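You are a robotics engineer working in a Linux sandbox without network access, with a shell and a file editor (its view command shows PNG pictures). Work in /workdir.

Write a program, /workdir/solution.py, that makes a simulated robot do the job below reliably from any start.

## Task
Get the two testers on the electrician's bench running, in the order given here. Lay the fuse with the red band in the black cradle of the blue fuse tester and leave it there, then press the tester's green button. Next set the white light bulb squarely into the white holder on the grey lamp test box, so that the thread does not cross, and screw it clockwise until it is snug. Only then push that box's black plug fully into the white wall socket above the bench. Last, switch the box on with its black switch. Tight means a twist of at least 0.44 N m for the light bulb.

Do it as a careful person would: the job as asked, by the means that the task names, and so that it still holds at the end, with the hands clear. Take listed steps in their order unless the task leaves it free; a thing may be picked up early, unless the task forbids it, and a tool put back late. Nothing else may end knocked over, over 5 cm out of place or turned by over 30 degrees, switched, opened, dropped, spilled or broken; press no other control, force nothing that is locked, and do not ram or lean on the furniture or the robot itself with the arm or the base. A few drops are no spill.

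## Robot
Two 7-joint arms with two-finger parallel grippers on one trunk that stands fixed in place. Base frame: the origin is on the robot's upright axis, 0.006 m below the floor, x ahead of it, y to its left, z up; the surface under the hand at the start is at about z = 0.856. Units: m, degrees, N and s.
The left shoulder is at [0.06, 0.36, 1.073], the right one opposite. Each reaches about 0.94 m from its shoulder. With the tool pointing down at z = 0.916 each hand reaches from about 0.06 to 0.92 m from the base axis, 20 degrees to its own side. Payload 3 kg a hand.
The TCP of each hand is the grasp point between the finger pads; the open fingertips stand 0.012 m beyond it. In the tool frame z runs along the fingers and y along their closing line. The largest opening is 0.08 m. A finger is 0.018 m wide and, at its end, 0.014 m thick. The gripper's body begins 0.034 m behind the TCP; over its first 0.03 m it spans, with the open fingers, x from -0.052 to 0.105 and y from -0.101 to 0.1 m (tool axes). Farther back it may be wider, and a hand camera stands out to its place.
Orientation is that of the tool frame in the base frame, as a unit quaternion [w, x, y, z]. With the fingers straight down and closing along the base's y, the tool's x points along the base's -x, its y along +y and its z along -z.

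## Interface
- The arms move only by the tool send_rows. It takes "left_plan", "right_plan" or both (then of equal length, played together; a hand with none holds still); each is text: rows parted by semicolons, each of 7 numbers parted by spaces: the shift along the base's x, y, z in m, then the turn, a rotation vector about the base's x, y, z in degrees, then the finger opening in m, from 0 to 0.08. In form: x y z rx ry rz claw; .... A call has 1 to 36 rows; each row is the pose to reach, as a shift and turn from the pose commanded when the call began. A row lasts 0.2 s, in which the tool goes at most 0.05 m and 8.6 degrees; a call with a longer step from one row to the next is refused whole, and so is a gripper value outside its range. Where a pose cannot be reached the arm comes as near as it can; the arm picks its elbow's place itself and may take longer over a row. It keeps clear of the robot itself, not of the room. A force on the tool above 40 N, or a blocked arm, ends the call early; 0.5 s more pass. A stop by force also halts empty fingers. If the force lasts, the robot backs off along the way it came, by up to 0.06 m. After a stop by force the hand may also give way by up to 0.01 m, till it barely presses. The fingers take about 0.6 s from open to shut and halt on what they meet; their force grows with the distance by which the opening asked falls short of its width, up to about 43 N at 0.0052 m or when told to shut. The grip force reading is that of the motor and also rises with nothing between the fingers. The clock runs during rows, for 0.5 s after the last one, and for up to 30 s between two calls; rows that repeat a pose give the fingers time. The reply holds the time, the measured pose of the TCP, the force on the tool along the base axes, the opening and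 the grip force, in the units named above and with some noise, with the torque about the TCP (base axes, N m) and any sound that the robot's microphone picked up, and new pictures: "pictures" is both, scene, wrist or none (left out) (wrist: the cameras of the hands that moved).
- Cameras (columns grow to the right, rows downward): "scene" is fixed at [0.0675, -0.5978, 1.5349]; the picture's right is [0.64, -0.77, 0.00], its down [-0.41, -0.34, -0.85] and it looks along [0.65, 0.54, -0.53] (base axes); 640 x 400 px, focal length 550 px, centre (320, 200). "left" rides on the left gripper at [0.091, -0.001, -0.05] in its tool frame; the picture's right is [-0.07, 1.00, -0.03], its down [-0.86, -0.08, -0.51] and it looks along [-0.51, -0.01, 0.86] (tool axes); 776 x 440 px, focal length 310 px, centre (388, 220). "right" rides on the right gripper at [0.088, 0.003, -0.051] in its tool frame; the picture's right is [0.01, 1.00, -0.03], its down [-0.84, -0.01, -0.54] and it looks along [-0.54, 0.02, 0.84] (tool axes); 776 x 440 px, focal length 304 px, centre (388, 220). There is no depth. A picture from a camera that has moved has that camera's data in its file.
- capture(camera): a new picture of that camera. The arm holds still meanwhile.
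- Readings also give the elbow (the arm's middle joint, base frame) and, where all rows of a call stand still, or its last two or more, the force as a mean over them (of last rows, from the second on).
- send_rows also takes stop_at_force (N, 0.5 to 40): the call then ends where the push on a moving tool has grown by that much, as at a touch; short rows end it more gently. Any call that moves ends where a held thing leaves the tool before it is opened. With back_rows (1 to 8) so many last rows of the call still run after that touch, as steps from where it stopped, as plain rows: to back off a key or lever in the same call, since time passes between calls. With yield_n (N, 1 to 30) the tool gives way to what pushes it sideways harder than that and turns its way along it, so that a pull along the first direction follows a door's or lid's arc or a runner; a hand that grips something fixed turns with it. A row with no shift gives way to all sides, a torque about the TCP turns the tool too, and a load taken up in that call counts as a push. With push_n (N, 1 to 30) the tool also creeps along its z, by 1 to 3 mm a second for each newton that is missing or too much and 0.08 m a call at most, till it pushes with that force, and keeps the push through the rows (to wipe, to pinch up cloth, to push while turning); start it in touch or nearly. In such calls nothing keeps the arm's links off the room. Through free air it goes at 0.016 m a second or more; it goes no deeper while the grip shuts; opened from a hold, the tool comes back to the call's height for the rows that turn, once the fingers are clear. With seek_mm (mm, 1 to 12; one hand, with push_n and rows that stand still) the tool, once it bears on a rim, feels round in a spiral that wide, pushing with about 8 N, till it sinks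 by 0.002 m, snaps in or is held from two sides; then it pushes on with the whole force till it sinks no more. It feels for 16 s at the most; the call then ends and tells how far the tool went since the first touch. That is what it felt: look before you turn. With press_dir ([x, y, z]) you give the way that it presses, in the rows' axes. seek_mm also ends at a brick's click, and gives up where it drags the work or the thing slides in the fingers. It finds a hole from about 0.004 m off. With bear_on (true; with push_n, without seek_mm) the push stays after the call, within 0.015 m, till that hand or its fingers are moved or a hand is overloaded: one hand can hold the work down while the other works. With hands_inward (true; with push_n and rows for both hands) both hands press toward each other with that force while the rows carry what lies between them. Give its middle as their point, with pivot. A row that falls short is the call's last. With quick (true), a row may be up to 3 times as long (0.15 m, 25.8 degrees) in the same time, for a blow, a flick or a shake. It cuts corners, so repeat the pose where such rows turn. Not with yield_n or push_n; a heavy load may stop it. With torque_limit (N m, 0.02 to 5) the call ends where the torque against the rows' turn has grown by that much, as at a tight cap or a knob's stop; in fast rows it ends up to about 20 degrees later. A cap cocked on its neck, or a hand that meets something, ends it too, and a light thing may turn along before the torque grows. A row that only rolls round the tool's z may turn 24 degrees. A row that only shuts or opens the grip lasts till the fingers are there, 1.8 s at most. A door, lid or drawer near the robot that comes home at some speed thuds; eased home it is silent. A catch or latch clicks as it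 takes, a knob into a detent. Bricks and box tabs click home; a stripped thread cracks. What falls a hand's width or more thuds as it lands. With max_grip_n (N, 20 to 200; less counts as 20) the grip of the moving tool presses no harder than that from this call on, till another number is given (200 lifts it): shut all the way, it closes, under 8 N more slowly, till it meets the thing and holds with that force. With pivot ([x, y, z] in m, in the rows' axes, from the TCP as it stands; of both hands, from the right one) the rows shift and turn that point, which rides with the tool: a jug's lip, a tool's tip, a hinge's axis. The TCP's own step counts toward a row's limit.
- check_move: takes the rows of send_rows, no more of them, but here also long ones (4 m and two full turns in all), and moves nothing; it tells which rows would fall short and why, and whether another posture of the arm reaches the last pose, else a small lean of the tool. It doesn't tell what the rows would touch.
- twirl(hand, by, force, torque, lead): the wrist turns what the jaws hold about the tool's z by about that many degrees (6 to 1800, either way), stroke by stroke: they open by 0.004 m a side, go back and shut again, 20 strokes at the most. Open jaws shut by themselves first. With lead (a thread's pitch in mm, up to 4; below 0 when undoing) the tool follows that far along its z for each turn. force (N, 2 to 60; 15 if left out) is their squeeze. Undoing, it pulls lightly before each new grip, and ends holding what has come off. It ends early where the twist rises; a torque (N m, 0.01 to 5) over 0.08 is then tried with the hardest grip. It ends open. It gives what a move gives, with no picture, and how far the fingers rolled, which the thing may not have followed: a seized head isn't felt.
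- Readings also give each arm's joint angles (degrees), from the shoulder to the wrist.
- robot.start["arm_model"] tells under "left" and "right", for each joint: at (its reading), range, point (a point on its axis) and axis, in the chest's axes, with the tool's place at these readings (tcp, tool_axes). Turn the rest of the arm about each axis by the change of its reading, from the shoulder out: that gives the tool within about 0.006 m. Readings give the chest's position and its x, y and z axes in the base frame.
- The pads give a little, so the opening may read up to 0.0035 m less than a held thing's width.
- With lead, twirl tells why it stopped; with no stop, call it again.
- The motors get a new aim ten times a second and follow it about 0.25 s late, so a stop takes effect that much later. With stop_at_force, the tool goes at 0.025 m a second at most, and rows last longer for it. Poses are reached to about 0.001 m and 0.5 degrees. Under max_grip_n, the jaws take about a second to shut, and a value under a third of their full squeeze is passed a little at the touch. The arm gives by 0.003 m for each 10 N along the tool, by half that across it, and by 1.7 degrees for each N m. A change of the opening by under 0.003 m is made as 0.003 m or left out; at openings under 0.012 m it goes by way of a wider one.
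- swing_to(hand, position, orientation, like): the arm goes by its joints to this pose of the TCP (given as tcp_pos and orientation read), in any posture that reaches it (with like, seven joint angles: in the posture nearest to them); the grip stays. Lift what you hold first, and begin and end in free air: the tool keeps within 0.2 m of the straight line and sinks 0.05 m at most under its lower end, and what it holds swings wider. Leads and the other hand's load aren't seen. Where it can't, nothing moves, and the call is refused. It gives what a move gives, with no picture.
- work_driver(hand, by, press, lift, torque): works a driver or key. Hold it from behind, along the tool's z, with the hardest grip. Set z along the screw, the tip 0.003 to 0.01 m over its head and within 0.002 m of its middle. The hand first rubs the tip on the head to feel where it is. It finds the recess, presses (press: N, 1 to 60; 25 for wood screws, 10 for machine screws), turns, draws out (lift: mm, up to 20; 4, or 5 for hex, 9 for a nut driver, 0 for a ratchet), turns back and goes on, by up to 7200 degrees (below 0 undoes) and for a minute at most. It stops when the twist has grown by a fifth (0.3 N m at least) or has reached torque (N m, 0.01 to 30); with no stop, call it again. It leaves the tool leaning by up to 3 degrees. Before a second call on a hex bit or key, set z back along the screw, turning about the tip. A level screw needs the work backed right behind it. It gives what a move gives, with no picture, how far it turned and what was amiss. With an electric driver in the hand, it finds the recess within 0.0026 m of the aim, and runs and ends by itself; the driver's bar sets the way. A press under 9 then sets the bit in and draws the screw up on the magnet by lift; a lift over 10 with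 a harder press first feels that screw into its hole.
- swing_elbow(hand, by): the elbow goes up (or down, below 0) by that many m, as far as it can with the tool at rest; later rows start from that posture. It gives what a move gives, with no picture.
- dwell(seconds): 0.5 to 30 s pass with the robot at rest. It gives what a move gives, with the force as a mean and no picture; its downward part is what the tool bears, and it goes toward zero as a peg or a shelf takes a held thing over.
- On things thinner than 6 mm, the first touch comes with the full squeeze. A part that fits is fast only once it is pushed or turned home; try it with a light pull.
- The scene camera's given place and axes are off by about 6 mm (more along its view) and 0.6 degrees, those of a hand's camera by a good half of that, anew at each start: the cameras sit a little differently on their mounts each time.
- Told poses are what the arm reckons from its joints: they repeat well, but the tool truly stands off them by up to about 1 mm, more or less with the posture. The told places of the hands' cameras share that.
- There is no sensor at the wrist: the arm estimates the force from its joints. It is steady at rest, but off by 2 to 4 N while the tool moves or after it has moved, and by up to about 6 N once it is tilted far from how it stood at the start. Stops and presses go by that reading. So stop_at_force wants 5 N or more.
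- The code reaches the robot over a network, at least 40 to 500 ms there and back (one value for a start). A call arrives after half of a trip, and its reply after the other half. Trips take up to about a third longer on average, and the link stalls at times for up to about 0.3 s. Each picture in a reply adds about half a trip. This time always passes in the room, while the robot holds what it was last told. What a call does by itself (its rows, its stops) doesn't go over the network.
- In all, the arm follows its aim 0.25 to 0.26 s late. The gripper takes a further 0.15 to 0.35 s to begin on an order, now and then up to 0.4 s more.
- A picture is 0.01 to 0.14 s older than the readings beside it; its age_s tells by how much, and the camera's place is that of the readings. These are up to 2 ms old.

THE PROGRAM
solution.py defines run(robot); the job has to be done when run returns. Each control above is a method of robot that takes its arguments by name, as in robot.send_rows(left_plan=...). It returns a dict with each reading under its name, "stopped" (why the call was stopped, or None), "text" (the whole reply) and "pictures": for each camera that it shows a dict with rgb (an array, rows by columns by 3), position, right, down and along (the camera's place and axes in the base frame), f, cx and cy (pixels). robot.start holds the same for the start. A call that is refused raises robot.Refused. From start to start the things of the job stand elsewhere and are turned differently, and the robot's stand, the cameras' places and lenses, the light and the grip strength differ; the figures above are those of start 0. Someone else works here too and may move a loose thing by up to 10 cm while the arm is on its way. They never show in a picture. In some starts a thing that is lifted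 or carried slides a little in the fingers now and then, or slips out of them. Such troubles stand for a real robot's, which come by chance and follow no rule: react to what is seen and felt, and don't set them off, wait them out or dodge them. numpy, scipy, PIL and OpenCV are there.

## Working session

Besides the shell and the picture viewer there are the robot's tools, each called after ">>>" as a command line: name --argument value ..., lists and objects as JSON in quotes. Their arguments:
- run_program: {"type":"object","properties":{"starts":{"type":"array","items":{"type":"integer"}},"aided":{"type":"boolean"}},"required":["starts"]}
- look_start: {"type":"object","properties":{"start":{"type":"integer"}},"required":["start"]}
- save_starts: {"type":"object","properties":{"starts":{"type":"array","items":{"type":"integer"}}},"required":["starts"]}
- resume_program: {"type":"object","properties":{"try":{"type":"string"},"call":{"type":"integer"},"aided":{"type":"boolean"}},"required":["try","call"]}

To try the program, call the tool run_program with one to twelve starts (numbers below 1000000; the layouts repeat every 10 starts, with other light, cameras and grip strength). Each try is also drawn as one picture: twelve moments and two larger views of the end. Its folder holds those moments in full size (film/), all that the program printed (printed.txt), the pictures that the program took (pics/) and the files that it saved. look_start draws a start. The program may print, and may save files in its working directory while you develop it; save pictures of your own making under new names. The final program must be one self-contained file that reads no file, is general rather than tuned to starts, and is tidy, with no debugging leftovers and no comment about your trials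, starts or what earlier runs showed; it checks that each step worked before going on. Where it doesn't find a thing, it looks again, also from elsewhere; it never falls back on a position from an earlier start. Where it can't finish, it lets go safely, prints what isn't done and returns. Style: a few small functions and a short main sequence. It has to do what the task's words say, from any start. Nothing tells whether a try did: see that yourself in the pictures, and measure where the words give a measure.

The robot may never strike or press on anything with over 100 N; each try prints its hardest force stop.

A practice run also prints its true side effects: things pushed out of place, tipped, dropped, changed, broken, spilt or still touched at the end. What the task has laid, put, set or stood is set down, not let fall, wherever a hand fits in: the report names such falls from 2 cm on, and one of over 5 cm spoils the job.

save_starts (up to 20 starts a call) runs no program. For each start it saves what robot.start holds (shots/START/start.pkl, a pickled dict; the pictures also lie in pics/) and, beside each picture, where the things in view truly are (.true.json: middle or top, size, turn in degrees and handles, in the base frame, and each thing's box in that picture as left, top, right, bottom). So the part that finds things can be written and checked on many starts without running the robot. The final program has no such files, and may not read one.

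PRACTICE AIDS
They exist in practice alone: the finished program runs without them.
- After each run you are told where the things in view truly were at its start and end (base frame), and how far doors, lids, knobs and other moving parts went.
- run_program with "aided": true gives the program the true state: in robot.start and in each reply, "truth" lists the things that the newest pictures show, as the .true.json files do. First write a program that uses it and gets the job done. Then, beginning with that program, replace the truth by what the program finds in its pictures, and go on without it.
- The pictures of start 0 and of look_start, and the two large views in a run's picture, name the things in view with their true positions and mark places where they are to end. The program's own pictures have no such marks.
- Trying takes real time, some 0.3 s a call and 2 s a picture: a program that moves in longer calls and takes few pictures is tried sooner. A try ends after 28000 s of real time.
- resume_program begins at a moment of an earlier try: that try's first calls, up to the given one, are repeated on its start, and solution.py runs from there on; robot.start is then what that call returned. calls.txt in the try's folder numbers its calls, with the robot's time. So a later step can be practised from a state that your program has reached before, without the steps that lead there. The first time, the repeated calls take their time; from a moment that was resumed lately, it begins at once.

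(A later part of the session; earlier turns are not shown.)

```bash
cd /workdir; cat dev/src/d_bench.py
```

```text
# ---------------------------------------------------------------- the bench

# Blocks to keep clear of, from the bench top below the socket: x into the wall, y to the left.
FURNITURE = {
    "bench": ((-0.58, -0.35, -0.5), (0.05, 0.97, 0)),
    "back wall": ((0.04, -1, -1), (1, 2, 2)),
    "side wall": ((-2, -1.5, -1), (1, -0.39, 2)),
    "drawer cabinet": ((-0.185, 0.14, 0.35), (0.1, 0.76, 0.64)),
    "parts bin": ((-0.52, -0.265, 0), (-0.31, -0.1, 0.072)),
    "socket plates": ((-0.54, 0.015, 0), (-0.325, 0.185, 0.02)),
    "back boxes": ((-0.54, 0.22, 0), (-0.357, 0.406, 0.035)),
    "junction boxes": ((-0.16, 0.464, 0), (0.05, 0.74, 0.028)),
    "tape rolls": ((-0.205, 0.745, 0), (0.05, 0.97, 0.04)),
}
TRUNK = ((-0.3, -0.25, 0), (0.12, 0.25, 1.2))
LOOKOUTS = {"left": [(-0.35, 0.57), (-0.25, 0.4), (-0.45, 0.7)], "right": [(-0.2, 0.2), (-0.15, -0.05), (-0.25, 0.35)]}


class Bench:
    """What is known of the workplace. One arm works at it while the other one rests."""

    def __init__(self, robot):
        self.arm, self.idle = Arm(robot, "right"), Arm(robot, "left")
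        self.mishaps = Failed, robot.Refused
        self.lookouts = {side: cycle(spots) for side, spots in LOOKOUTS.items()}
        self.ground = None
        self.frames = {}
        self.margin = 0.003
        self.missed = defaultdict(list)
        self.screwed = 0

    def use(self, side):
        if self.arm.side != side:
            self.park()
            self.arm, self.idle = self.idle, self.arm
        return self.arm

    def park(self):
        self.begin([Option(0, [rest_pose(self.arm)])])

    def furniture(self, *without):
        return [(self.ground, *corners) for name, corners in FURNITURE.items() if name not in without]

    def blocks(self, *without):
        """All that the arm has to keep clear of, the given things left out."""
        limbs = self.idle.body([self.idle.joints])[0, :, :3]
        blocks = [(UPRIGHT, *TRUNK), (UPRIGHT, limbs.min(0) - 0.07, limbs.max(0) + 0.07)]
        blocks += self.furniture(*without)
        return blocks + [(frame, *MM * np.array(corners)) for thing, frame in self.frames.items()
                         if thing not in without for corners in thing.bulk]

    def begin(self, options, *without, **demands):
        """Choose one of the options, in which the given things may be touched, and swing to its first pose."""
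        option, posture = self.arm.choose(options, self.blocks(*without), **demands)
        self.swing_to(posture)
        if not self.arm.load and option.opening != self.arm.opening:
            self.arm.grip(option.opening)
        return option

    def swing_to(self, posture):
        """Swing to a posture: close to things or low over the bench only near the ends, and within the cord's reach."""
        def measure(postures):
            spheres = arm.body(postures)
            return arm.chain.forward(postures)[7], gaps(spheres, blocks).T, (spheres @ BOTTOM).min(1)

        def lack(postures, rigour):
            tools, room, height = measure(postures)
            away = rigour * length(place(tools[:, None] - ends))
            least_room = np.min(end_room.min(0) - 0.001 + 0.12 * away, 1, initial=0.03)
            least_height = np.min(end_height - 0.02 * (1 - rigour ** 2) + away / 2, 1, initial=self.ground[2, 3] + 0.15)
            lacks = [*least_room - room, (least_height - height) / 3]
            if load is PLUG:
                lacks.append(self.cord_strain(tools @ inverse(grip), ends @ inverse(grip), rigour))
            return length(np.maximum(0, lacks).T)

        arm, (load, grip) = self.arm, self.arm.load or (None, None)
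        blocks = self.blocks(load)
        ends, end_room, end_height = measure([arm.joints, posture])
        arm.swing(joint_line(arm.route(posture, lack), 0.45 if load else 0.9))

    def cord_strain(self, plugs, reached, rigour=0):
        """By how much these frames of the plug might overstretch the cord, given some that it does reach."""
        span = partial(cord_span, self.frames[BOX])
        return span(plugs) - max(CORD_LENGTH - 0.09 * rigour, *span(reached) + 0.004)

    def allows(self, plan, frames=(), margin=0.003):
        """Whether a plan could be made with this margin, if things had these other frames."""
        imagined = copy(self)
        imagined.frames, imagined.margin = self.frames | dict(frames), margin
        try:
            plan(imagined)
        except Blocked:
            return False
        return True

    def look_at(self, target, distance, pitch, count, *without):
        """Pictures of a place from different sides."""
        tools = {(side, rise, far): pose(target) @ lean(side, pitch + rise) @ stand_off(distance + far)
                 for side, rise, far in product(range(-75, 91, 15), range(-15, 46, 15), (0, 0.05, 0.1))}
        eyes = {key: apply(tool, CAMERA) - target for key, tool in tools.items()}
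        blocks, views = self.blocks(*without), []
        hidden = {key: clearance(balls(target + np.outer(np.linspace(0.25, 1, 16), eye)), blocks) < 0.02
                  for key, eye in eyes.items()}
        for _ in range(count):
            options = []
            for (side, rise, far), tool in tools.items():
                apart = min([55] + [angle(eyes[side, rise, far], place(view.camera) - target) for view in views])
                cost = abs(side + 20) / 90 + abs(rise) / 40 + 12 * far - apart / 20 + 4 * hidden[side, rise, far]
                options.append(Option(cost, [tool]))
            self.begin(options, wanted=0.04)
            views.append(self.arm.look())
        return views

    def notice(self, things, views, middle, reach):
        """Note where the pictures show these things, within reach of a place; amid clutter only if beyond doubt."""
        def in_the_open(frame):
            return clearance(balls([place(frame)]), self.furniture("bench")) > 0.004

        middle = apply(inverse(self.ground), middle)[:2]
        low, high = np.clip([middle - reach, middle + reach], (-0.55, -0.3), (-0.02, 0.92))
        for thing in things:
            known = [self.frames.pop(thing)] if thing in self.frames else []
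            guesses = [*known, *filter(in_the_open, thing.guesses(views, self.ground, low, high))]
            match = guesses and thing.fit(views, guesses)
            if match and match.score() > (thing.lookalike if in_the_open(match.frame) else 1.1):
                self.frames[thing] = match.frame

    def survey(self, *things):
        """Look over the arm's side of the bench till these things are found."""
        for _ in LOOKOUTS[self.arm.side]:
            missing = [thing for thing in things if thing not in self.frames]
            if missing:
                middle = apply(self.ground, (*next(self.lookouts[self.arm.side]), 0.1))
                self.notice(missing, self.look_at(middle, 0.33, 0, 2), middle, 0.28)

    def locate(self, thing, pitch=0, count=2, beside=()):
        """Find a thing and measure from close by where it is, and which other things lie beside it."""
        for _ in range(3):
            self.survey(thing)
            if thing in self.frames:
                middle = place(self.frames[thing])
                self.notice([thing, *beside], self.look_at(middle, 0.2, pitch, count, thing), middle, 0.057)
                if thing in self.frames and length(place(self.frames[thing]) - middle) < 0.04:
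                    return self.frames[thing]
        raise Failed(f"the {thing.name} is nowhere to be seen")

    def confirm(self, thing, view):
        """A thing's frame as corrected by one more picture, which has to show it still there."""
        match = thing.shape.fit(self.frames[thing], [view], np.minimum(thing.slack, (2, 2, 1, 0.5, 0.5, 1)), 14)
        if match.support < 0.25:
            raise Failed(f"the {thing.name} is no longer where it was")
        return match.frame


def rest_pose(arm):
    return shift(0.34, 0.42 if arm.side == "left" else -0.42, 1.25) @ lean(0, 15)


def stand_off(distance):
    """The tool's shift from a place that its camera sees from this distance, clear of the fingers."""
    return shift(*distance * np.array([0.42, 0, -0.91]) - CAMERA)


# ---------------------------------------------------------------- carrying

def raised(frame, by):
    return shift(z=by) @ frame


def grips_from(frame, headings, pitches, opening, back=0.05, cost=0):
    """Ways to bring the fingers round a frame's origin."""
    holds = [(frame @ lean(side, pitch), cost + abs(pitch) / 40) for side, pitch in product(headings, pitches)]
    return [Option(cost, [hold @ shift(z=-back), hold], opening, hold) for hold, cost in holds]


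def with_leeway(grips, offsets=((0, 0, 0),), skews=((0, 0, 0),)):
    """Each grip's variants with the hand a little off and askew, the plainest first."""
    changes = sorted(((length(offset) / 0.008) ** 2 + length(skew) / 8, offset, skew)
                     for offset, skew in product(offsets, skews))
    return [[Option(cost + extra, pose(offset) @ poses @ turn(*skew), opening, pose(offset) @ hold @ turn(*skew))
             for extra, offset, skew in changes] for cost, poses, opening, hold, _ in grips]


def corner_grips(side, cost):
    """Ways to take the plug across two of its corners."""
    return with_leeway(grips_from(shift(z=0.004), (side, side + 180), PITCHES, 0.074, cost=cost),
                       [(0, 0, 0), (0, 0, 0.007)], product((0, -7, 7), [0], [0]))


def end_grips(side, cost):
    """Ways to take the plug by its ends, beside the sleeve; the fingers come in sideways and push a cord aside."""
    grips = []
    for pitch, roll in product(range(-35, 41, 5), (0, 180)):
        spots = turn(z=side) @ shift(0.0165, 0, 0.003 + pitch / 6000) @ [shift(0.014, 0, 0.012), UPRIGHT]
        beside, hold = spots @ lean(0, pitch, roll)
        grips.append([Option(cost + abs(pitch) / 40, [beside @ shift(z=-0.04), beside, hold], 0.052, hold)])
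    return grips


PITCHES = range(-50, 51, 10)
FUSE_GRIPS = with_leeway(grips_from(shift(z=0.007), (0, 180), PITCHES, 0.028)
                         + grips_from(shift(z=0.007), (90, 270), PITCHES, 0.06, cost=1))
BULB_GRIPS = with_leeway(grips_from(UPRIGHT, range(0, 360, 30), range(0, 71, 10), 0.08, 0.07))
LYING_BULB_GRIPS = with_leeway(
    grip for (z, opening), spin in product([(-0.01, 0.07), (-0.069, 0.038)], range(0, 360, 15))
    for grip in grips_from(shift(z=z) @ turn(z=spin) @ turn(y=90), (0, 180), range(-45, 46, 15), opening))
SIDE_GRIPS = with_leeway(grips_from(shift(z=0.004), (90, 270), range(-60, 61, 10), 0.05),
                         product([0], (0, -0.012, 0.012), (0, 0.007)),
                         [*product((0, -7, 7), [0], (0, -10, 10)), (-14, 0, 0), (14, 0, 0)])


@dataclass
class Errand:
    """A thing to be taken with one of the grips and brought to its place by one of the ways in."""
    thing: Thing
    grips: list
    ways: list

    def way_out(self, bench, tool, hold):
        """Lift; a plug beside the switch is then drawn past it and away, or its cord might raise the lever."""
        lifted, lever = raised(tool, 0.012), bench.frames[BOX] @ SWITCH
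        sleeve, spots = apply(lifted @ inverse(hold), SLEEVE), apply(lever, [(-0.05, -0.07, 0), (-0.04, -0.11, 0)])
        if self.thing is PLUG and length(sleeve - apply(lever, (0, -0.03, 0))) < 0.1:
            return [lifted, *(pose((spot - sleeve) * (1, 1, 0)) @ lifted for spot in spots)]
        return [lifted]

    def risk(self, bench, hold):
        """A cost for a grip that comes in along the cord, or is much like one that has missed."""
        palm, *others = place([hold, *bench.missed[self.thing]] @ shift(z=-0.05))
        along_cord = 2500 * min(0, palm[1]) ** 2 if self.thing is PLUG else 0
        return along_cord + sum(max(0, 4 - 130 * length(palm - other)) for other in others)

    def free_grips(self, bench):
        """Those variants of the grips that leave the hand more room than the plainer ones."""
        frame, blocks = bench.frames[self.thing], bench.blocks(self.thing)
        for variants in self.grips:
            widest = -1
            for grip in variants:
                gap = hand_clearance(frame @ grip.poses, grip.opening, blocks)
                if gap > max(widest + 0.001, bench.margin):
                    yield grip._replace(cost=grip.cost + self.risk(bench, grip.hold), poses=frame @ grip.poses)
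                widest = max(widest, gap)
                if not -0.03 < widest < 0.015:
                    break

    def options(self, bench):
        for cost, poses, opening, hold, _ in self.free_grips(bench):
            poses = [*poses, *self.way_out(bench, poses[-1], hold)]
            yield from (Option(cost + way.cost, poses, opening, hold, way.poses @ hold) for way in self.ways)

    def plan(self, bench, dearest=np.inf):
        blocks = bench.blocks(self.thing)
        bench.arm.choose(self.options(bench), blocks, patience=0, dearest=dearest, margin=bench.margin)

    def plan_plainly(self, bench):
        least = min(variants[0].cost for variants in self.grips)
        plain = [variants[:4] for variants in self.grips if variants[0].cost < least + 2]
        replace(self, grips=plain).plan(bench, least + LONG_WAY)

    def fetch(self, bench, once_lifted=lambda bench: None):
        """Pick the thing up and carry it."""
        arm, thing, way = bench.arm, self.thing, bench.begin(self.options(bench), self.thing)
        via, goal = bench.confirm(thing, arm.look()) @ [inverse(bench.frames[thing]) @ way.poses[1], way.hold]
        bench.missed[thing].append(way.hold)  # till it has proved to hold
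        if arm.feel(goal, 9, via) and length(place(goal - arm.tool)) > 0.005:
            raise Failed(f"something is in the way of the {thing.name}")
        arm.grip(0)
        arm.load = thing, way.hold
        arm.move(*self.way_out(bench, arm.aim, way.hold), step=0.005)
        once_lifted(bench)
        way_in = self.carry(bench)
        bench.missed[thing].pop()
        return way_in

    def carry(self, bench):
        """Swing the thing to the start of the best way in, anew if it turns in the fingers, and return that way."""
        arm = bench.arm
        check_load(arm)
        for _ in range(3):
            grip = arm.load[1]
            options = [Option(way.cost, way.poses @ grip, arm.width + 0.01) for way in self.ways]
            if self.thing is PLUG:
                unwind(bench, arm.choose(options, bench.blocks(PLUG), margin=-0.002)[1])
            way = bench.begin(options, self.thing, margin=-0.002)
            check_load(arm)
            if length(difference(grip, arm.load[1])[1]) < 8:
                break
        return way.poses @ inverse(grip)


def check_load(arm):
    """See how the load sits between the fingers; return its match and the picture with it blanked out."""
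    (thing, grip), view = arm.load, arm.look()
    if arm.width < 0.012:
        raise Failed(f"the {thing.name} is not in the hand")
    if thing is PLUG and arm.width < 0.0368:  # the squeeze has set it square to the pads
        skew = np.degrees(np.cross(grip[:3, 1], (np.sign(grip[0, 1]), 0, 0)))
        grip = pose(place(grip), (turn(*skew) @ grip)[:3, :3])
    match = thing.fit_in_hand(view, arm.tool, grip)
    arm.load = thing, inverse(match.frame) @ arm.tool
    view.hide(apply(match.frame, thing.shape.samples[:, :3]))
    return match, view


def insert(bench, target, seat, short, seek=False):
    """Ease the load along its axis into a seat on the target, trying round it while it stops too short."""
    arm, seat = bench.arm, inverse(bench.frames[target]) @ seat
    for aside in [(0, 0, 0), *lathe([(0.006 if seek else 0.002, 0)], 6)]:
        match, view = check_load(arm)
        if match.support < 0.22:
            raise Failed(f"the {arm.load[0].name} sits askew in the hand")
        seen = bench.confirm(target, view)  # less exact, but a try may have moved the target
        goal = (seen if any(aside) else bench.frames[target]) @ seat @ pose(aside)
        arm.move(goal @ shift(z=0.026) @ arm.load[1], step=0.005, degrees=3)
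        touched = arm.feel(goal @ shift(z=-0.0075) @ arm.load[1], 6)
        if seek:
            arm.push([arm.aim] * 2, -goal[:3, 2], 12, seek_mm=6)
            check_load(arm)
        reached = inverse(goal) @ arm.tool @ inverse(arm.load[1])
        if touched and reached[2, 3] < short and reached[2, 2] > 0.98:
            return
        arm.move(goal @ shift(z=0.028 - reached[2, 3]) @ reached @ arm.load[1], step=0.005)
    raise Failed(f"the {arm.load[0].name} does not go into the {target.name}")


def let_go(bench):
    thing, grip = bench.arm.load
    bench.frames[thing], bench.arm.load = bench.arm.tool @ inverse(grip), None
    withdraw(bench, thing)


def withdraw(bench, *without):
    """Open the fingers a little and draw them back from what they were at."""
    arm, options = bench.arm, []
    arm.grip(min(0.08, arm.width + 0.016))
    for back, up in product((0.07, 0.05, 0.03), (0, 0.02, -0.02)):
        end = raised(arm.aim @ shift(z=-back), up)
        room = min(0.04, clearance(balls([place(end)]), bench.blocks()))
        options.append(Option(10 * abs(up) - 20 * back - 200 * room, [end], arm.width))
    try:
        way, _ = arm.choose(options, bench.blocks(*without), from_here=True, margin=-0.003, wanted=0.01)
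        arm.move(*way.poses, step=0.015)
    except Blocked:
        arm.feel(arm.aim @ shift(z=-0.04), 10)


def press(bench, thing, spot, pitches, forces, sound):
    """Push with shut fingers on a spot of a thing, harder each time till the sound comes; tell whether it did."""
    arm, frame, spot = bench.arm, bench.frames[thing], raised(spot, 0.012)
    way = bench.begin(grips_from(frame @ spot, range(0, 360, 30), pitches, 0, 0.035), thing)
    frame, touch = bench.confirm(thing, arm.look()), inverse(frame) @ way.poses[1]
    arm.move(frame @ raised(touch, 0.012), step=0.01)
    arm.sounds = ""
    for force in forces:
        if sound not in arm.sounds:
            arm.feel(frame @ raised(touch, -0.024), force)
    arm.move(frame @ raised(touch, 0.012), way.poses[0], step=0.01)
    return sound in arm.sounds


# ---------------------------------------------------------------- making way

def cord_span(box, plugs):
    """How much cord it takes from the box to frames of the plug, round the box's corner if need be."""
    x, y, z = (place(inverse(box) @ plugs @ pose(SLEEVE)) - CORD).T
    corner = np.copysign(0.08, y) * np.clip(np.minimum(-x, 0.08 - z) / 0.04, 0, 1)
    return np.abs(corner) + np.sqrt(x ** 2 + (y - corner) ** 2 + z ** 2)


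def bearing(bench, plug):
    """By how many degrees a frame of the plug has to turn for its sleeve to face where the cord leaves the box."""
    return heading(apply(turn(z=90) @ inverse(plug) @ bench.frames[BOX], CORD))


def shed_the_cord(bench):
    """Turn the lifted plug to face the box, no farther from it than now, so that a cord across it slides off."""
    arm, away, outlet = bench.arm, bearing(bench, bench.frames[PLUG]), apply(bench.frames[BOX], CORD)
    if abs(away) < 70 or arm.width < 0.039:
        return
    out, blocks, options = place(bench.frames[PLUG]) - outlet, bench.blocks(PLUG), []
    for side, rise, roll in product(range(-60, 61, 20), (25, 40, 55, 70), range(-60, 61, 30)):
        plug = pose(outlet) @ turn(z=heading(out) + side - 90) @ turn(x=rise) @ shift(y=length(out)) @ turn(y=roll)
        tool = plug @ turn(z=np.copysign(abs(away) - 80, -away)) @ arm.load[1]
        if clearance(swept(PLUG.surface(), line([arm.aim, tool]) @ inverse(arm.load[1])), blocks) > 0.008:
            options.append(Option((abs(side) + rise / 2 + abs(roll)) / 60, [tool], arm.width))
    with suppress(Blocked):
        arm.move(*arm.choose(options, blocks, from_here=True, margin=-0.002)[0].poses, step=0.01, degrees=5)


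def unwind(bench, posture):
    """If the hand has to turn the long way to a posture, let it do so while it points along the plug's slack cord."""
    arm, outlet, options = bench.arm, pose(apply(bench.frames[BOX], CORD)), []
    if arm.chain.winding(*arm.joints) @ arm.chain.winding(*posture) > 0:
        return
    for side, pitch, roll, far in product(range(-90, 91, 45), (10, 30, 50), range(0, 360, 30), (0.12, 0.16)):
        tools = outlet @ lean(side, pitch, roll) @ shift(z=-far) @ [turn(z=more) for more in (0, 140, 280)]
        options += [Option(pitch / 40 + 50 * (far - 0.12), poses, arm.width) for poses in (tools, tools[::-1])]
    arm.move(*bench.begin(options, dearest=LONG_WAY).poses)


def open_places(bench, thing, reach=1, degrees=0, upright=True):
    """Frames near its present one in which a thing could rest freely, upright or else as now; the handiest first."""
    frame, blocks, spheres, ends = bench.frames[thing], bench.blocks(thing, "bench"), thing.surface(), []
    rest = turn(z=heading(frame[:, 0])) if upright else pose(axes=frame[:3, :3])
    height = -apply(rest, thing.shape.samples[:, :3])[:, 2].min()
    spots = apply(bench.ground, lattice((-0.27, -0.2, height), (-0.06, 0.8, height), 0.03))
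    for spot, more in product(spots[length(spots - place(frame)) < reach], range(-degrees, degrees + 1, 15)):
        end = pose(spot) @ turn(z=more) @ rest
        gap = clearance(swept(spheres, [end]), blocks)
        if gap > 0.015:
            ends.append((60 * length(spot - place(frame)) ** 2 + abs(more) / 60 + 0.4 / (gap + 0.02), end))
    return [end for _, end in sorted(ends, key=itemgetter(0))]


def ways_down(ends):
    return [Option(rank / 4, [raised(end, 0.02), raised(end, 0.005)]) for rank, end in enumerate(ends)]


def set_down(bench):
    bench.arm.feel(raised(bench.arm.aim, -0.026), 6)
    let_go(bench)


def make_way(bench, errand, thing, grips, places):
    """While an errand is blocked, move the thing to where it is not, if possible even if the thing springs back."""
    def works(end):
        return bench.allows(errand.plan_plainly, {thing: end}, 0.008)

    def doubts(end):
        short = line([end, bench.frames[thing]], 0.01, 4)
        spares = [short[len(short) // 6], short[len(short) // 3], end @ turn(z=15), end @ turn(z=-15)]
        return sum(not works(spare) for spare in spares)

    side = bench.arm.side
    for _ in range(3):
        if bench.allows(errand.plan):
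            return
        ends = sorted(islice(filter(works, places()), 12), key=doubts)
        bench.use("right")
        Errand(thing, grips, ways_down(ends)).fetch(bench)
        set_down(bench)
        bench.locate(thing, 10, 3)
        bench.use(side)


def recover(bench):
    """After a mishap, put back what the hand holds and draw it back."""
    arm = bench.arm
    if arm.load and arm.width > 0.012:
        thing = arm.load[0]
        with suppress(Blocked):
            Errand(thing, [], ways_down([bench.frames[thing], *open_places(bench, thing, 0.1, 90)])).carry(bench)
        set_down(bench)
    arm.load = None
    if arm.opening < arm.width - 0.005 or bench.frames and clearance(balls([place(arm.tool)]), bench.blocks()) < 0.03:
        withdraw(bench, FUSE, BULB, PLUG)
```

```bash
cd /workdir; cat dev/src/c_arm.py
```

```text
# ---------------------------------------------------------------- clearance

def balls(points, radius=0.0):
    return np.insert(np.asarray(points, float), 3, radius, axis=-1)


BOTTOM = np.array([0, 0, 1, -1])  # gives a sphere's lowest height
CAMERA = np.array([0.09, 0, -0.05])
HAND = np.vstack([
    balls(lattice((-0.01, -0.092, -0.1), (0.01, 0.092, -0.044), 0.024), 0.009),
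    balls(lattice((-0.052, -0.016, -0.085), (-0.032, 0.016, -0.035))),
    balls([(0.093, 0, -0.068), (0.06, 0, -0.085)], 0.021),
    balls([(-0.04, -0.04, -0.127), (-0.055, -0.055, -0.127)], 0.028),
    balls([(0, 0, z) for z in np.linspace(-0.265, -0.125, 6)], 0.048)])


def swept(spheres, path):
    """Spheres that ride on the tool, for each pose of a path."""
    path = np.asarray(path)
    return balls(spheres[:, :3] @ path[:, :3, :3].swapaxes(1, 2) + place(path)[:, None], spheres[:, 3])


def hand(opening):
    return np.vstack([HAND, *map(balls, fingers(opening, FINGER_ROOT))])


def gaps(spheres, blocks):
    """The gap from each sphere (x, y, z, radius) to the nearest of the blocks (frame, low, high)."""
    frames, low, high = map(np.float32, zip(*blocks))
    local = frames[:, :3, :3].swapaxes(1, 2) @ (np.float32(spheres.reshape(-1, 4).T[:3]).copy() - frames[:, :3, 3:])
    out = np.maximum(low[..., None] - local, local - high[..., None])
    nearest = np.min(np.linalg.norm(np.maximum(out, 0), axis=1) + np.minimum(out.max(1), 0), 0)
    return nearest.reshape(spheres.shape[:-1]) - spheres[..., 3]


def clearance(spheres, blocks):
    return gaps(spheres, blocks).min()


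def hand_clearance(path, opening, blocks):
    """The gap that the hand keeps along a path; the fingertips may come closer."""
    tips = balls(np.vstack(fingers(opening, FINGER_TIP - (0, 0, 0.004))))
    return min(clearance(swept(hand(opening), path), blocks), 4 * clearance(swept(tips, path), blocks))


# ---------------------------------------------------------------- arms

# Poses to go through in straight lines. Hold is the tool's pose on a thing, which a swing takes to the later poses.
Option = namedtuple("Option", "cost poses opening hold later", defaults=[0.08, None, ()])
WIDEST_ANGLES = np.radians([(-118, -95, -135, 0, -180, -22, -210), (118, 95, 135, 163, 180, 150, 210)])
LONG_WAY = 8  # the cost of turning a load by more than half a turn
LEVERS = np.array([0.6, 0.6, 0.5, 0.5, 0.25, 0.3, 0.12])  # about how far the hand is from each joint's axis
EASY_POSTURE = np.radians([0, 20, 0, 100, 0, 55, 0])
SEED_SPREAD = np.radians([50, 20, 80, 20, 160, 40, 170])
SEED_POSTURES = EASY_POSTURE + SEED_SPREAD * np.random.default_rng(0).uniform(-1, 1, (60, 7))


class Chain:
    """An arm's kinematics, for many postures at once: each is a row of joint angles in radians."""

    def __init__(self, model, chest):
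        self.zero = np.radians(model["at"])
        self.low, self.high = np.clip(np.radians(model["range"]).T, *WIDEST_ANGLES)
        self.tool = chest @ pose(model["tcp"], np.transpose(model["tool_axes"]))
        self.hinges = [chest @ pose(point, Rotation.align_vectors(axis, (0, 0, 1))[0].as_matrix())
                       for point, axis in zip(model["point"], model["axis"])]
        self.links = [inverse(one) @ other for one, other in zip(self.hinges, self.hinges[1:] + [self.tool])]

    def forward(self, postures):
        """The frames of the seven joints, each with its axis along z, and of the tool."""
        frames = [np.tile(self.hinges[0], (len(postures), 1, 1))]
        for link, change in zip(self.links, np.transpose(postures - self.zero)):
            spin = np.tile(np.eye(4), (len(postures), 1, 1))
            spin[:, :2, :2] = np.transpose([[np.cos(change), np.sin(change)], [-np.sin(change), np.cos(change)]])
            frames.append(frames[-1] @ spin @ link)
        return np.array(frames)

    def solve(self, goal, postures, rounds=25):
        """Postures near the given ones that reach the goal, and which of them do."""
        for _ in range(rounds):
            frames = self.forward(postures)
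            axes, tools = frames[:7, :, :3, 2], frames[7]
            reached = np.abs(goal - tools).max((1, 2)) < 5e-4
            if reached.all():
                break
            error = np.c_[place(goal - tools), np.cross(tools[:, :3, :3], goal[:3, :3], axis=-2).sum(2) / 2]
            motions = np.dstack([np.cross(axes, place(tools - frames[:7])), axes]).swapaxes(0, 1)
            unstopped = self.step(postures, motions, error) != postures
            postures = self.step(postures, motions * unstopped[..., None], error)
        return postures, reached

    def step(self, postures, motions, error):
        """One damped step against the tool's error, within the joints' limits."""
        change = motions @ np.linalg.solve(motions.swapaxes(1, 2) @ motions + 1e-4 * np.eye(6), error[..., None])
        change = change[..., 0] / np.maximum(1, np.abs(change).max(1) / 0.4)
        return self.limited(postures + change)

    def limited(self, postures, slack=0.06):
        return np.clip(postures, self.low + slack, self.high - slack)

    def follow(self, path, firsts):
        """The series of postures that follow a path on from each of the first ones, as far as they can."""
        series = np.array(firsts)[:, None]
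        for goal in path:
            if len(series):
                postures, reached = self.solve(goal, 0.7 * series[:, -1] + 0.3 * self.limited(series[:, -1], 0.45), 8)
                smooth = np.abs(postures - series[:, -1]).max(1) < 0.5
                series = np.hstack([series, postures[:, None]])[reached & smooth]
        return series

    def winding(self, *posture):
        """The tool's turn as a quaternion; those of two postures point apart if it turns the long way between them."""
        axes = np.array(self.hinges)[:, :3, 2]
        return reduce(mul, Rotation.from_rotvec(axes * (posture - self.zero)[:, None])).as_quat()

    def limbs(self, postures):
        """Spheres round the elbow, the forearm and the wrist."""
        elbow, wrist = self.forward(postures)[[3, 5]]
        return np.hstack([balls(np.linspace(place(elbow), place(wrist), 6, axis=1), 0.075),
                          swept(balls([(0, 0, -0.07), (0, 0, 0.07)], 0.055), wrist)])

    def strain(self, postures):
        """A cost that grows near joint limits, near full stretch and with joint travel."""
        slack = np.minimum(postures - self.low, self.high - postures).min(0)
        slack[3] = min(slack[3], postures[:, 3].min() - 0.6)
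        awkward = np.abs(postures - EASY_POSTURE)[:, [0, 2, 4]].mean()
        travel = np.abs(np.diff(postures, axis=0)).sum()
        return 3 * np.maximum(0.3 - slack, 0).sum() + 0.5 * awkward + 0.03 * travel


class Judge:
    """Puts costs on an arm's options. They must keep the margin from the blocks, and should keep the wanted gap."""

    def __init__(self, arm, blocks, from_here=False, margin=0.003, wanted=0.02):
        self.arm, self.blocks, self.from_here, self.margin, self.wanted = arm, blocks, from_here, margin, wanted
        self.tightness, self.tracks, self.winding = map(cache, (self.tightness, self.tracks, arm.chain.winding))

    def crowding(self, gap):
        return 5 * max(0, 1 - gap / self.wanted) ** 3 if gap > self.margin else np.inf

    def path(self, leg):
        poses = np.reshape(leg, (-1, 4, 4))
        return line([self.arm.tool if self.from_here else poses[0], *poses])

    def tightness(self, leg, opening):
        return self.crowding(hand_clearance(self.path(leg), opening, self.blocks))

    def least_cost(self, option):
        return option.cost + sum(self.tightness(leg, option.opening) for leg in legs(option))

    def tracks(self, leg):
        """The costs of following a leg in various postures, with the first and the last of these."""
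        chain, path = self.arm.chain, self.path(leg)
        firsts, reached = chain.solve(path[0], [self.arm.joints] if self.from_here else SEED_POSTURES)
        tracks = [(chain.strain(series) + self.crowding(clearance(chain.limbs(series), self.blocks) / 2), series)
                  for series in chain.follow(path, np.array(firsts)[reached])]
        return [(cost, series[0], series[-1]) for cost, series in tracks if cost < np.inf]

    def travel(self, joints, goal, loaded):
        """The cost of a swing; a load is best turned the short way, or a cord might wind round the hand."""
        long_way = loaded and self.winding(*joints) @ self.winding(*goal) < 0
        return 0.15 * np.abs(goal - joints).sum() + LONG_WAY * bool(long_way)

    def plans(self, option):
        """Ways to carry out an option: the cost, the first posture of each leg, and the last posture of all."""
        plans = [(0, [], self.arm.joints)]
        for leg in legs(option):
            plans = plans and [
                min(((so_far + cost + self.travel(joints, first, firsts or self.arm.load), [*firsts, first], last)
                     for so_far, firsts, joints in plans), key=itemgetter(0)) for cost, first, last in self.tracks(leg)]
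        return plans


def legs(option):
    return [tuple(np.ravel(poses)) for poses in (option.poses, option.later) if len(poses)]


class Arm:
    """One arm with its gripper and its camera."""

    def __init__(self, robot, side):
        self.robot, self.side = robot, side
        chest = pose(robot.start["chest position"], np.transpose(robot.start["chest axes"]))
        self.chain = Chain(robot.start["arm_model"][side], chest)
        self.random = np.random.default_rng(0)
        self.mount_error = np.eye(4)
        self.opening = 0.08
        self.sounds = ""
        self.load = None
        self.way_back = []
        self.read(robot.start, UPRIGHT)

    def read(self, reply, aim):
        """Take over the readings after a move to an aim; tell whether it ran to its end."""
        w, x, y, z = reply[self.side + "_orientation"]
        self.tool = pose(reply[self.side + "_tcp_pos"], Rotation.from_quat([x, y, z, w]).as_matrix())
        self.joints = np.radians(reply[self.side + "_joint angles"])
        self.width = reply[self.side + "_gripper_width"]
        move, spin = difference(self.tool, aim)
        self.aim = self.tool if reply["stopped"] or length(move) > 0.01 or length(spin) > 4 else aim
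        self.sounds += str(reply.get("heard", ""))
        return not reply["stopped"]

    def play(self, path, **limits):
        for first in range(0, len(path), 36):
            goals = path[first:first + 36]
            rows = [np.r_[(*difference(self.aim, goal), self.opening)] for goal in goals]
            plan = "; ".join(" ".join(f"{value:.5f}" for value in row) for row in rows)
            if not self.read(self.robot.send_rows(**{self.side + "_plan": plan}, **limits), goals[-1]):
                return False
        return True

    def move(self, *poses, step=0.03, degrees=7.0):
        """Go through the poses in straight lines."""
        if not self.play(line([self.aim, *poses], step, degrees)):
            raise Failed(f"the {self.side} hand was stopped on its way")

    def feel(self, goal, force, *via):
        """Go slowly toward the goal; tell whether a touch ended the move."""
        return not self.play(line([self.aim, *via, goal], 0.002), stop_at_force=force)

    def push(self, path, direction, force, **seeking):
        """Go along a path while pressing in a direction."""
        self.play(path, push_n=force, press_dir=direction.tolist(), **seeking)
        self.aim = self.tool

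    def grip(self, opening):
        self.opening = opening
        self.play([self.aim] * 4)

    def picture(self):
        picture = self.robot.capture(camera=self.side)["pictures"][self.side]
        told = pose(picture["position"], np.transpose([picture[axis] for axis in ("right", "down", "along")]))
        return View(picture, self.tool @ self.mount_error @ inverse(self.tool) @ told)

    def look(self):
        """A picture with the fingers blanked out."""
        view = self.picture()
        for finger in fingers(self.width - 0.001, 1.1 * np.vstack([FINGER_TIP, FINGER_ROOT])):
            view.hide(apply(self.tool, finger))
        return view

    def calibrate(self):
        """Correct the camera's place by where it sees the open finger pads."""
        fit = partial(PADS.fit, views=[self.picture()], slack=(8, 8, 8, 0.5, 0, 0.5), widest=20)
        match = best_of(fit(self.tool @ pose(offset)) for offset in lattice((-0.012,) * 3, (0.012,) * 3, 0.006))
        if match.support < 0.45:
            raise Failed(f"the {self.side} camera does not see the fingers")
        self.mount_error = inverse(match.frame) @ self.tool @ self.mount_error

    def body(self, postures):
        """Spheres round the arm, the hand and its load in these postures."""
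        spheres = [hand(self.width), *map(balls, fingers(self.width, FINGER_TIP))]
        if self.load:
            spheres.extend(swept(self.load[0].surface(), [inverse(self.load[1])]))
        return np.hstack([swept(np.vstack(spheres), self.chain.forward(postures)[7]), self.chain.limbs(postures)])

    def choose(self, options, blocks, patience=25, dearest=np.inf, **demands):
        """The best option that is in reach and clear of the blocks, and the posture to begin it in."""
        judge, best, best_cost = Judge(self, blocks, **demands), None, dearest
        for least, option in sorted(((judge.least_cost(option), option) for option in options), key=itemgetter(0)):
            if least + 0.4 >= best_cost or best and patience <= 0:
                break
            plans = judge.plans(option)
            patience -= bool(plans)
            for cost, firsts, _ in plans:
                if least + cost < best_cost:
                    best, best_cost = (option, firsts[0]), least + cost
        if best is None:
            raise Blocked(f"the {self.side} hand finds no clear way")
        return best

    def route(self, goal, lack):
        """Stops of a swing to the goal: drafts are bent till one has room, by ever milder standards."""
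        def draft():
            stops = [self.joints, *self.way_back[:self.random.integers(len(self.way_back) + 1) * (rigour < 0.5)]]
            via = self.random.normal((stops[-1] + goal) / 2, 0.8 * np.sqrt(1 - rigour))
            return evenly([*stops, self.chain.limited(via), goal])

        for rigour in np.geomspace(1, 0.06, 24):
            band = min((draft() for _ in range(12 if rigour < 1 else 1)), key=lambda band: lack(band, rigour).max())
            for _ in range(40):
                if lack(band, rigour).max() < 0.003:
                    self.way_back = shortcut(list(band), lambda *ends: lack(evenly(ends), rigour).max() < 0.004)[::-1]
                    return self.way_back[::-1]
                band = evenly([self.joints, *self.chain.limited(bent(band, partial(lack, rigour=rigour))[1:-1]), goal])
        raise Blocked(f"the {self.side} arm finds no clear way")

    def swing(self, postures):
        """Go through the postures; where one is refused, take the same way in a posture of the arm's choice."""
        for joints, tool in zip(postures, self.chain.forward(postures)[7]):
            x, y, z, w = Rotation.from_matrix(tool[:3, :3]).as_quat().tolist()
            try:
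                reply = self.robot.swing_to(hand=self.side, position=place(tool).tolist(), orientation=[w, x, y, z],
                                            like=np.degrees(joints).tolist())
            except self.robot.Refused:
                self.move(*self.chain.forward(joint_line([self.joints, joints], 0.1))[7])
            else:
                if not self.read(reply, tool):
                    raise Failed(f"the {self.side} arm was stopped on its way")


def joint_line(stops, step):
    """Postures at most a step apart through the given ones, the first left out."""
    return [joints for start, end in zip(stops, stops[1:])
            for joints in np.linspace(start, end, int(np.abs(end - start).max() / step) + 2)[1:]]


def evenly(stops):
    """Postures along the given ones, so spaced that the hand goes about as far from each to the next."""
    marks = np.cumsum([0, *length(np.diff(stops, axis=0) * LEVERS)])
    parts = np.linspace(0, marks[-1], int(marks[-1] / 0.015) + 3)
    return np.transpose([np.interp(parts, marks, angles) for angles in np.transpose(stops)])


def bent(band, lack):
    """A band of postures pushed one step out of wherever it lacks room."""
    lacks = lack(band)
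    tight = np.flatnonzero(lacks)
    slopes = ([lack(band[tight] + nudge) for nudge in np.diag(0.004 / LEVERS)] - lacks[tight]).T / 0.004
    steps = np.minimum(lacks[tight] / (length(slopes) ** 2 + 0.01), 0.03 / (length(slopes) + 0.01))
    shares = np.exp(-np.subtract.outer(np.arange(len(band)), tight) ** 2 / 12)
    return band - shares * steps @ slopes / LEVERS / shares.sum(1, keepdims=True).clip(1)


def shortcut(stops, free):
    """The stops without those that can be skipped."""
    last = next((n for n in range(len(stops) - 1, 1, -1) if free(stops[0], stops[n])), 1)
    return stops[:1] + shortcut(stops[last:], free) if stops else []
```

```bash
cd /workdir; cat dev/src/b_vision.py
```

```text
# ---------------------------------------------------------------- vision

LIGHT, RED, BLUE = np.eye(3)
FINGER_TIP = lattice((-0.009, 0, -0.012), (0.009, 0.014, 0.012))
FINGER_ROOT = lattice((-0.01, 0.008, -0.04), (0.01, 0.026, -0.02))


def fingers(opening, shape):
    one = shape + (0, opening / 2, 0)
    return [one, one * (1, -1, 1)]


def blur(picture, width):
    return cv2.GaussianBlur(picture, (0, 0), width)


class View:
    """A picture as three tints: brightness, red against green, and blue against yellow."""

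    def __init__(self, picture, camera):
        self.camera, self.focal = camera, picture["f"]
        self.centre = np.array([picture["cx"], picture["cy"]]) - 0.5
        red, green, blue = np.moveaxis(picture["rgb"] / np.median(picture["rgb"][::4, ::4], axis=(0, 1)), 2, 0)
        light = (red + green + blue) / 3
        colours = np.dstack([red - green, blue - (red + green) / 2]) / (light[..., None] + 0.15)
        self.tints = np.float32(np.dstack([blur(2 * np.sqrt(light), 0.6), blur(colours, 1)]))

    def project(self, points):
        local = apply(inverse(self.camera), points)
        return self.centre + self.focal * local[..., :2] / np.maximum(local[..., 2:], 0.01)

    def sample(self, pixels):
        """The tints at an n x m array of pixels; NaN where nothing is seen."""
        if pixels.size == 0:
            return np.zeros((*pixels.shape[:2], 3))
        return cv2.remap(self.tints, np.float32(pixels), None, cv2.INTER_LINEAR, borderValue=(np.nan,) * 3)

    def glows(self, middle):
        """Whether the glass round a place is bright and without any shading."""
        light = self.sample(self.project(middle + lathe([(0.014, -0.005), (0.014, 0.012)]))[None])[0] @ LIGHT
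        light = light[np.isfinite(light)]
        return len(light) > 20 and light.mean() > 2.3 and light.std() < 0.01 * light.mean()

    def hide(self, points):
        cv2.fillConvexPoly(self.tints, cv2.convexHull(np.int32(self.project(points))), (np.nan,) * 3)


def part(points, tint, spacing=0.002, bare=lambda normal: True, shiny=False):
    """Samples along the edges of a convex part that stands out from its surround by the tint, if shiny either way.

    A sample holds its place, the edge's direction, the normals of the faces on either side
    (zero for a face that isn't bare), the tint, a weight and whether it is shiny.
    """
    hull, samples = ConvexHull(points), []
    normals = np.array([normal * bare(normal) for normal in hull.equations[:, :3]])
    for face, corner in product(np.flatnonzero(normals.any(1)), range(3)):
        inner, start, end = points[np.roll(hull.simplices[face], -corner)]
        normal, beyond = normals[face], normals[hull.neighbors[face, corner]]
        if normal @ beyond < 0.9999:
            along = (end - start) * np.sign(np.cross(end - start, normal) @ (start - inner))
            count = int(length(along) / spacing) + 1
            samples += [np.r_[start + (end - start) * (n + 0.5) / count, along, normal, beyond, tint,
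                              length(along) / spacing / count, shiny] for n in range(count)]
    return np.array(samples)


class Match(namedtuple("Match", "evidence support frame")):
    """A fitted frame, with the sum and the share of its outline that lies on edges; true if convincing."""

    def __bool__(self):
        return bool(self.support > 0.45 and self.evidence > 12)

    def score(self):
        return self.support + self.evidence / 200


def best_of(matches):
    return max(matches, key=lambda match: match.evidence)


class Shape:
    """A thing's looks: its parts, and the convex body that hides those behind it (if plain, also those before it)."""

    def __init__(self, body, main, *parts, plain=False):
        self.planes = ConvexHull(body).equations + (0, 0, 0, 0.0005)
        self.main, self.samples, self.plain = main, np.vstack([main, *parts]), plain

    def outline(self, eye, samples):
        """Those samples that show on an outline from a place, and the directions out of it."""
        sight = eye - samples[:, :3]
        front, beyond = (np.einsum("ij,ij->i", samples[:, n:n + 3], sight) > 0 for n in (6, 9))
        samples = samples[front & ~beyond]
        start, end = (points @ self.planes[:, :3].T + self.planes[:, 3] for points in (samples[:, :3], eye))
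        crossing = start / (start - end + 1e-12)
        enters = np.where(start > end, crossing, -1 if self.plain else 0).max(1)
        samples = samples[enters >= np.where(start > end, 1, crossing).min(1)]
        outward = np.cross(unit(samples[:, :3] - eye), unit(samples[:, 3:6]))
        samples[:, 15] *= np.minimum(1, 1.25 * length(outward))  # an edge that is seen end on tells little
        return samples, unit(outward)

    def edges(self, frame, view, reach):
        """Look for edges up to reach pixels beside the outline.

        Gives for each sample: how its outline moves with the six freedoms of the frame,
        the edge's offset, the edge's strength (0 to 1) and the sample's weight.
        """
        camera = inverse(frame) @ view.camera
        samples, outward = self.outline(place(camera), self.samples)
        points, rays = samples[:, :3], samples[:, :3] - place(camera)
        outward /= length(outward @ camera[:3, :2])[:, None]
        motion = outward * (view.focal / (rays @ camera[:3, 2]))[:, None]
        steps = np.arange(-reach - 1.5, reach + 1.6, 0.5)
        pixels = view.project(apply(frame, points))[:, None] + steps[:, None] * (outward @ camera[:3, :2])[:, None]
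        profiles = np.sum(view.sample(pixels) * samples[:, None, 12:15], 2)
        seen = np.isfinite(profiles[:, np.abs(steps) <= 2]).all(1)
        drops = profiles[seen, :-4] - profiles[seen, 4:]
        drops = np.where(samples[seen, 16:], np.abs(drops), drops)
        before, drop, after, steps = drops[:, :-2], drops[:, 1:-1], drops[:, 2:], steps[3:-3]
        peaks = np.where((drop > before) & (drop >= after), np.maximum(drop, 0), 0)
        offsets = steps + np.where(peaks > 0, (after - before) / (8 * drop - 4 * before - 4 * after + 1e-6), 0)
        best = np.arange(len(drop)), np.argmax(np.tanh(peaks / 2) / (1 + (steps / reach) ** 2), 1)
        motion = np.c_[motion, np.cross(points, motion)]
        return motion[seen], offsets[best], np.minimum(peaks[best], 1), samples[seen, 15]

    def fit(self, frame, views, slack, widest=8, axes=np.eye(3)):
        """Move the frame till the outline lies on edges; slack (mm, degrees) is its freedom along the axes."""
        modes, moved = np.kron(np.eye(2), axes) * np.r_[np.divide(slack[:3], 1000), np.radians(slack[3:])], np.zeros(6)
        for reach in np.geomspace(max(widest, 8), 2, 7).round():
            motion, offsets, strengths, weights = map(
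                np.concatenate, zip(*(self.edges(frame, view, reach) for view in views)))
            motion, step = motion @ modes, np.zeros(6)
            for scale in (reach, reach / 2, reach / 3):
                trust = weights * strengths / (1 + ((offsets - motion @ step) / scale) ** 2) ** 2 / 2
                step = np.linalg.solve((motion.T * trust) @ motion + np.eye(6), (motion.T * trust) @ offsets - moved)
            moved, step = moved + step, modes @ step
            frame = frame @ shift(*step[:3]) @ turn(*np.degrees(step[3:]))
        agreement = weights @ (strengths / (1 + offsets ** 4))
        return Match(agreement - 0.35 * weights.sum(), agreement / (weights.sum() + 10), frame)


@dataclass(eq=False)
class Thing:
    name: str
    shape: Shape
    grain: float  # the step of a search for it
    rests: list  # the heights and turns in which it may lie
    slack: tuple  # how far it may be off such a rest, in mm and degrees
    bulk: list  # the corners of blocks that enclose it, in mm
    lookalike: float = 0  # the score that other things may reach with its shape

    def surface(self):
        return balls(np.vstack([lattice(*MM * np.array(corners), 0.03) for corners in self.bulk]))

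    def contrast(self, frame, view, offsets):
        """How well the main part stands out from its surround, with the frame shifted by each offset."""
        samples, outward = self.shape.outline(place(inverse(frame) @ view.camera), self.shape.main)
        if len(samples) == 0:
            return np.zeros(len(offsets))
        spread = np.searchsorted(np.cumsum(samples[:, 15]), np.linspace(0, 0.95, 20) * samples[:, 15].sum())
        inside, outside = (view.sample(view.project(offsets[:, None] + apply(frame, probes[spread])))
                           for probes in (samples[:, :3] + way * self.grain * outward for way in (-1, 1)))
        steps = np.tanh((inside - outside) @ samples[0, 12:15] / 2)
        return np.where(np.isfinite(steps), steps, 0.3).mean(1)

    def guesses(self, views, ground, low, high):
        """The likeliest frames within a rectangle on the ground frame."""
        offsets = lattice((-0.06, -0.06, 0), (0.06, 0.06, 0), self.grain)
        for height, turned in self.rests:
            frames = [ground @ pose(middle) @ turned for middle in lattice((*low, height), (*high, height), 0.115)]
            scores = np.array([sum(self.contrast(frame, view, offsets) for view in views) for frame in frames])
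            for tile in np.argsort(-scores.max(1))[:2 + len(frames) // 20]:
                yield pose(offsets[scores[tile].argmax()]) @ frames[tile]

    def fit(self, views, guesses):
        """The best match that one of the guessed frames leads to, whichever way round."""
        matches = []
        for frame in guesses:
            scale = max(view.focal / length(place(frame - view.camera)) for view in views)
            matches.append(self.shape.fit(frame, views, self.slack, 1.5 * self.grain * scale))
        frames = [match.frame for match in sorted(matches, key=lambda match: -match.evidence)[:4]]
        frames += [frames[0] @ turn(z=yaw) for yaw in (90, 180, 270)]
        return best_of(self.shape.fit(frame, views, self.slack) for frame in frames)

    def fit_in_hand(self, view, tool, grip):
        """The match between the fingers: as it was gripped, unless it clearly has slid or pivoted since."""
        def likelihood(match):
            slide, pivot = difference(tool, match.frame @ grip)
            return match.score() - 10 * length(slide) - length(pivot) / 130

        fit = partial(self.shape.fit, views=[view], axes=grip[:3, :3])
        changes = product(lattice((-0.007, 0, -0.007), (0.007, 0, 0.007), 0.007), range(-28, 29, 14))
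        stayed = best_of(fit(tool @ inverse(grip), slack=(1.2, 0.7, 1.2, 0.7, 0.9, 0.7), widest=n) for n in (8, 20))
        moved = max((fit(tool @ pose(slide) @ turn(y=pivot) @ inverse(grip), slack=(4, 1.5, 4, 3, 5, 3), widest=20)
                     for slide, pivot in changes), key=likelihood)
        return moved if likelihood(moved) > 1.3 * likelihood(stayed) + 0.07 else stayed
```

```bash
cd /workdir; cat /tmp/q.py; cat dev/sub.py; cat dev/mk; cat dev/restore.py; cat dev/x_plug.py dev/x_bulb.py dev/x_go.py; ls runs 2>/dev/null | tail -20; ls
```

```text
import sys; sys.path.insert(0,'/workdir/dev')
from replay import *
b,F=state('066_start128',29); b.frames[FUSE]=b.frames[TESTER]@CRADLE
for t,f in b.frames.items(): show(b,t.name,f)
e=Errand(BULB,BULB_GRIPS,ways_to_holder(b.frames[BOX])); print(b.allows(e.plan),[plan._tool(g.poses[1]) for g in e.free_grips(b)])
P=open_places(b,BULB,.3,180,False); print(len(P)); W=[p for p in P[:300] if b.allows(e.plan_plainly,{BULB:p},.008)][:12]; print(len(W))
for w in W[:12:3]: show(b,'end',w)
print(len(list(Errand(BULB,LYING_BULB_GRIPS,[]).free_grips(b))))
def sub(f,a,b):
    import glob
    p,=glob.glob('/workdir/dev/src/'+f+'_*'); s=open(p).read(); assert s.count(a)==1,(f,a,s.count(a)); open(p,'w').write(s.replace(a,b))
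def redef(f,name,text):
    """replace a top-level def or a method (text given with its indentation)"""
    import glob,re
    p,=glob.glob('/workdir/dev/src/'+f+'_*'); s=open(p).read()
    m,=re.finditer(r'^( *)def %s\('%name,s,re.M); ind=len(m.group(1))
    e=re.compile(r'\n+(?= {0,%d}\S)|\n*\Z'%ind).search(s,m.end())
    open(p,'w').write(s[:m.start()]+text.strip('\n')+s[e.start():] if text else s[:m.start()]+s[e.end():])
#!/bin/bash
# usage: dev/mk [extra files]  -> solution.py (with debug hooks);  dev/mk final -> clean
cd /workdir; if [ "$1" = final ]; then cat dev/src/a_* dev/src/b_* dev/src/bb_* dev/src/[c-e]_* > solution.py; else cat dev/src/a_* dev/src/b_* dev/src/bb_* dev/src/[c-e]_* "$@" dev/dbg.py dev/dbg2.py > solution.py; fi; python3 -B -c "import solution"

def restore(robot,runname,n):
    F=pickle.load(open(f'/workdir/runs/{runname}/fits.pkl','rb')); TH={t.name:t for t in globals().values() if isinstance(t,Thing)}; b=Bench(robot)
    L=pickle.load(open(f'/workdir/runs/{runname}/log.pkl','rb'))
    for kind,name,fr,V in F[:n+1]:
        if kind=='fit': b.frames[TH[name]]=fr
        if kind=='fit' and name=='wall socket': b.ground=raised(fr,-.17)
    k,cam=V[-1]; p=L[k]; r=p['reply']; w,x,y,z=r['right_orientation']; T=pose(r['right_tcp_pos'],Rotation.from_quat([x,y,z,w]).as_matrix())
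    told=pose(p['position'],np.transpose([p[a] for a in('right','down','along')])); b.arm.mount_error=inverse(T)@cam@inverse(told)@T
    b.arm.aim=b.arm.tool
    if kind=='held': b.arm.load=TH[name],inverse(fr)@b.arm.tool; b.arm.opening=0
    return b

def run(robot):
    b=restore(robot,RUN,FIT); b.frames[BULB]=b.frames[BOX]@HOLDER
    persist(plug_in,b,TRIES)

def run(robot):
    b=restore(robot,RUN,FIT); b.arm.load=None
    for s in (fit_the_bulb,):
        if persist(s,b,TRIES): break

def run(robot):
    b=restore(robot,RUN,FIT); b.frames[BULB]=b.frames[BOX]@HOLDER
    for s in (plug_in,switch_on):
        if persist(s,b,TRIES): break
064_start112
064_start113
064_start114
064_start115
064_start116
064_start117
064_start118
064_start119
065_start117
066_start116
066_start120
066_start121
066_start122
066_start123
066_start124
066_start125
066_start126
066_start127
066_start128
066_start129
dev
pics
runs
shots
solution.py
start0
```

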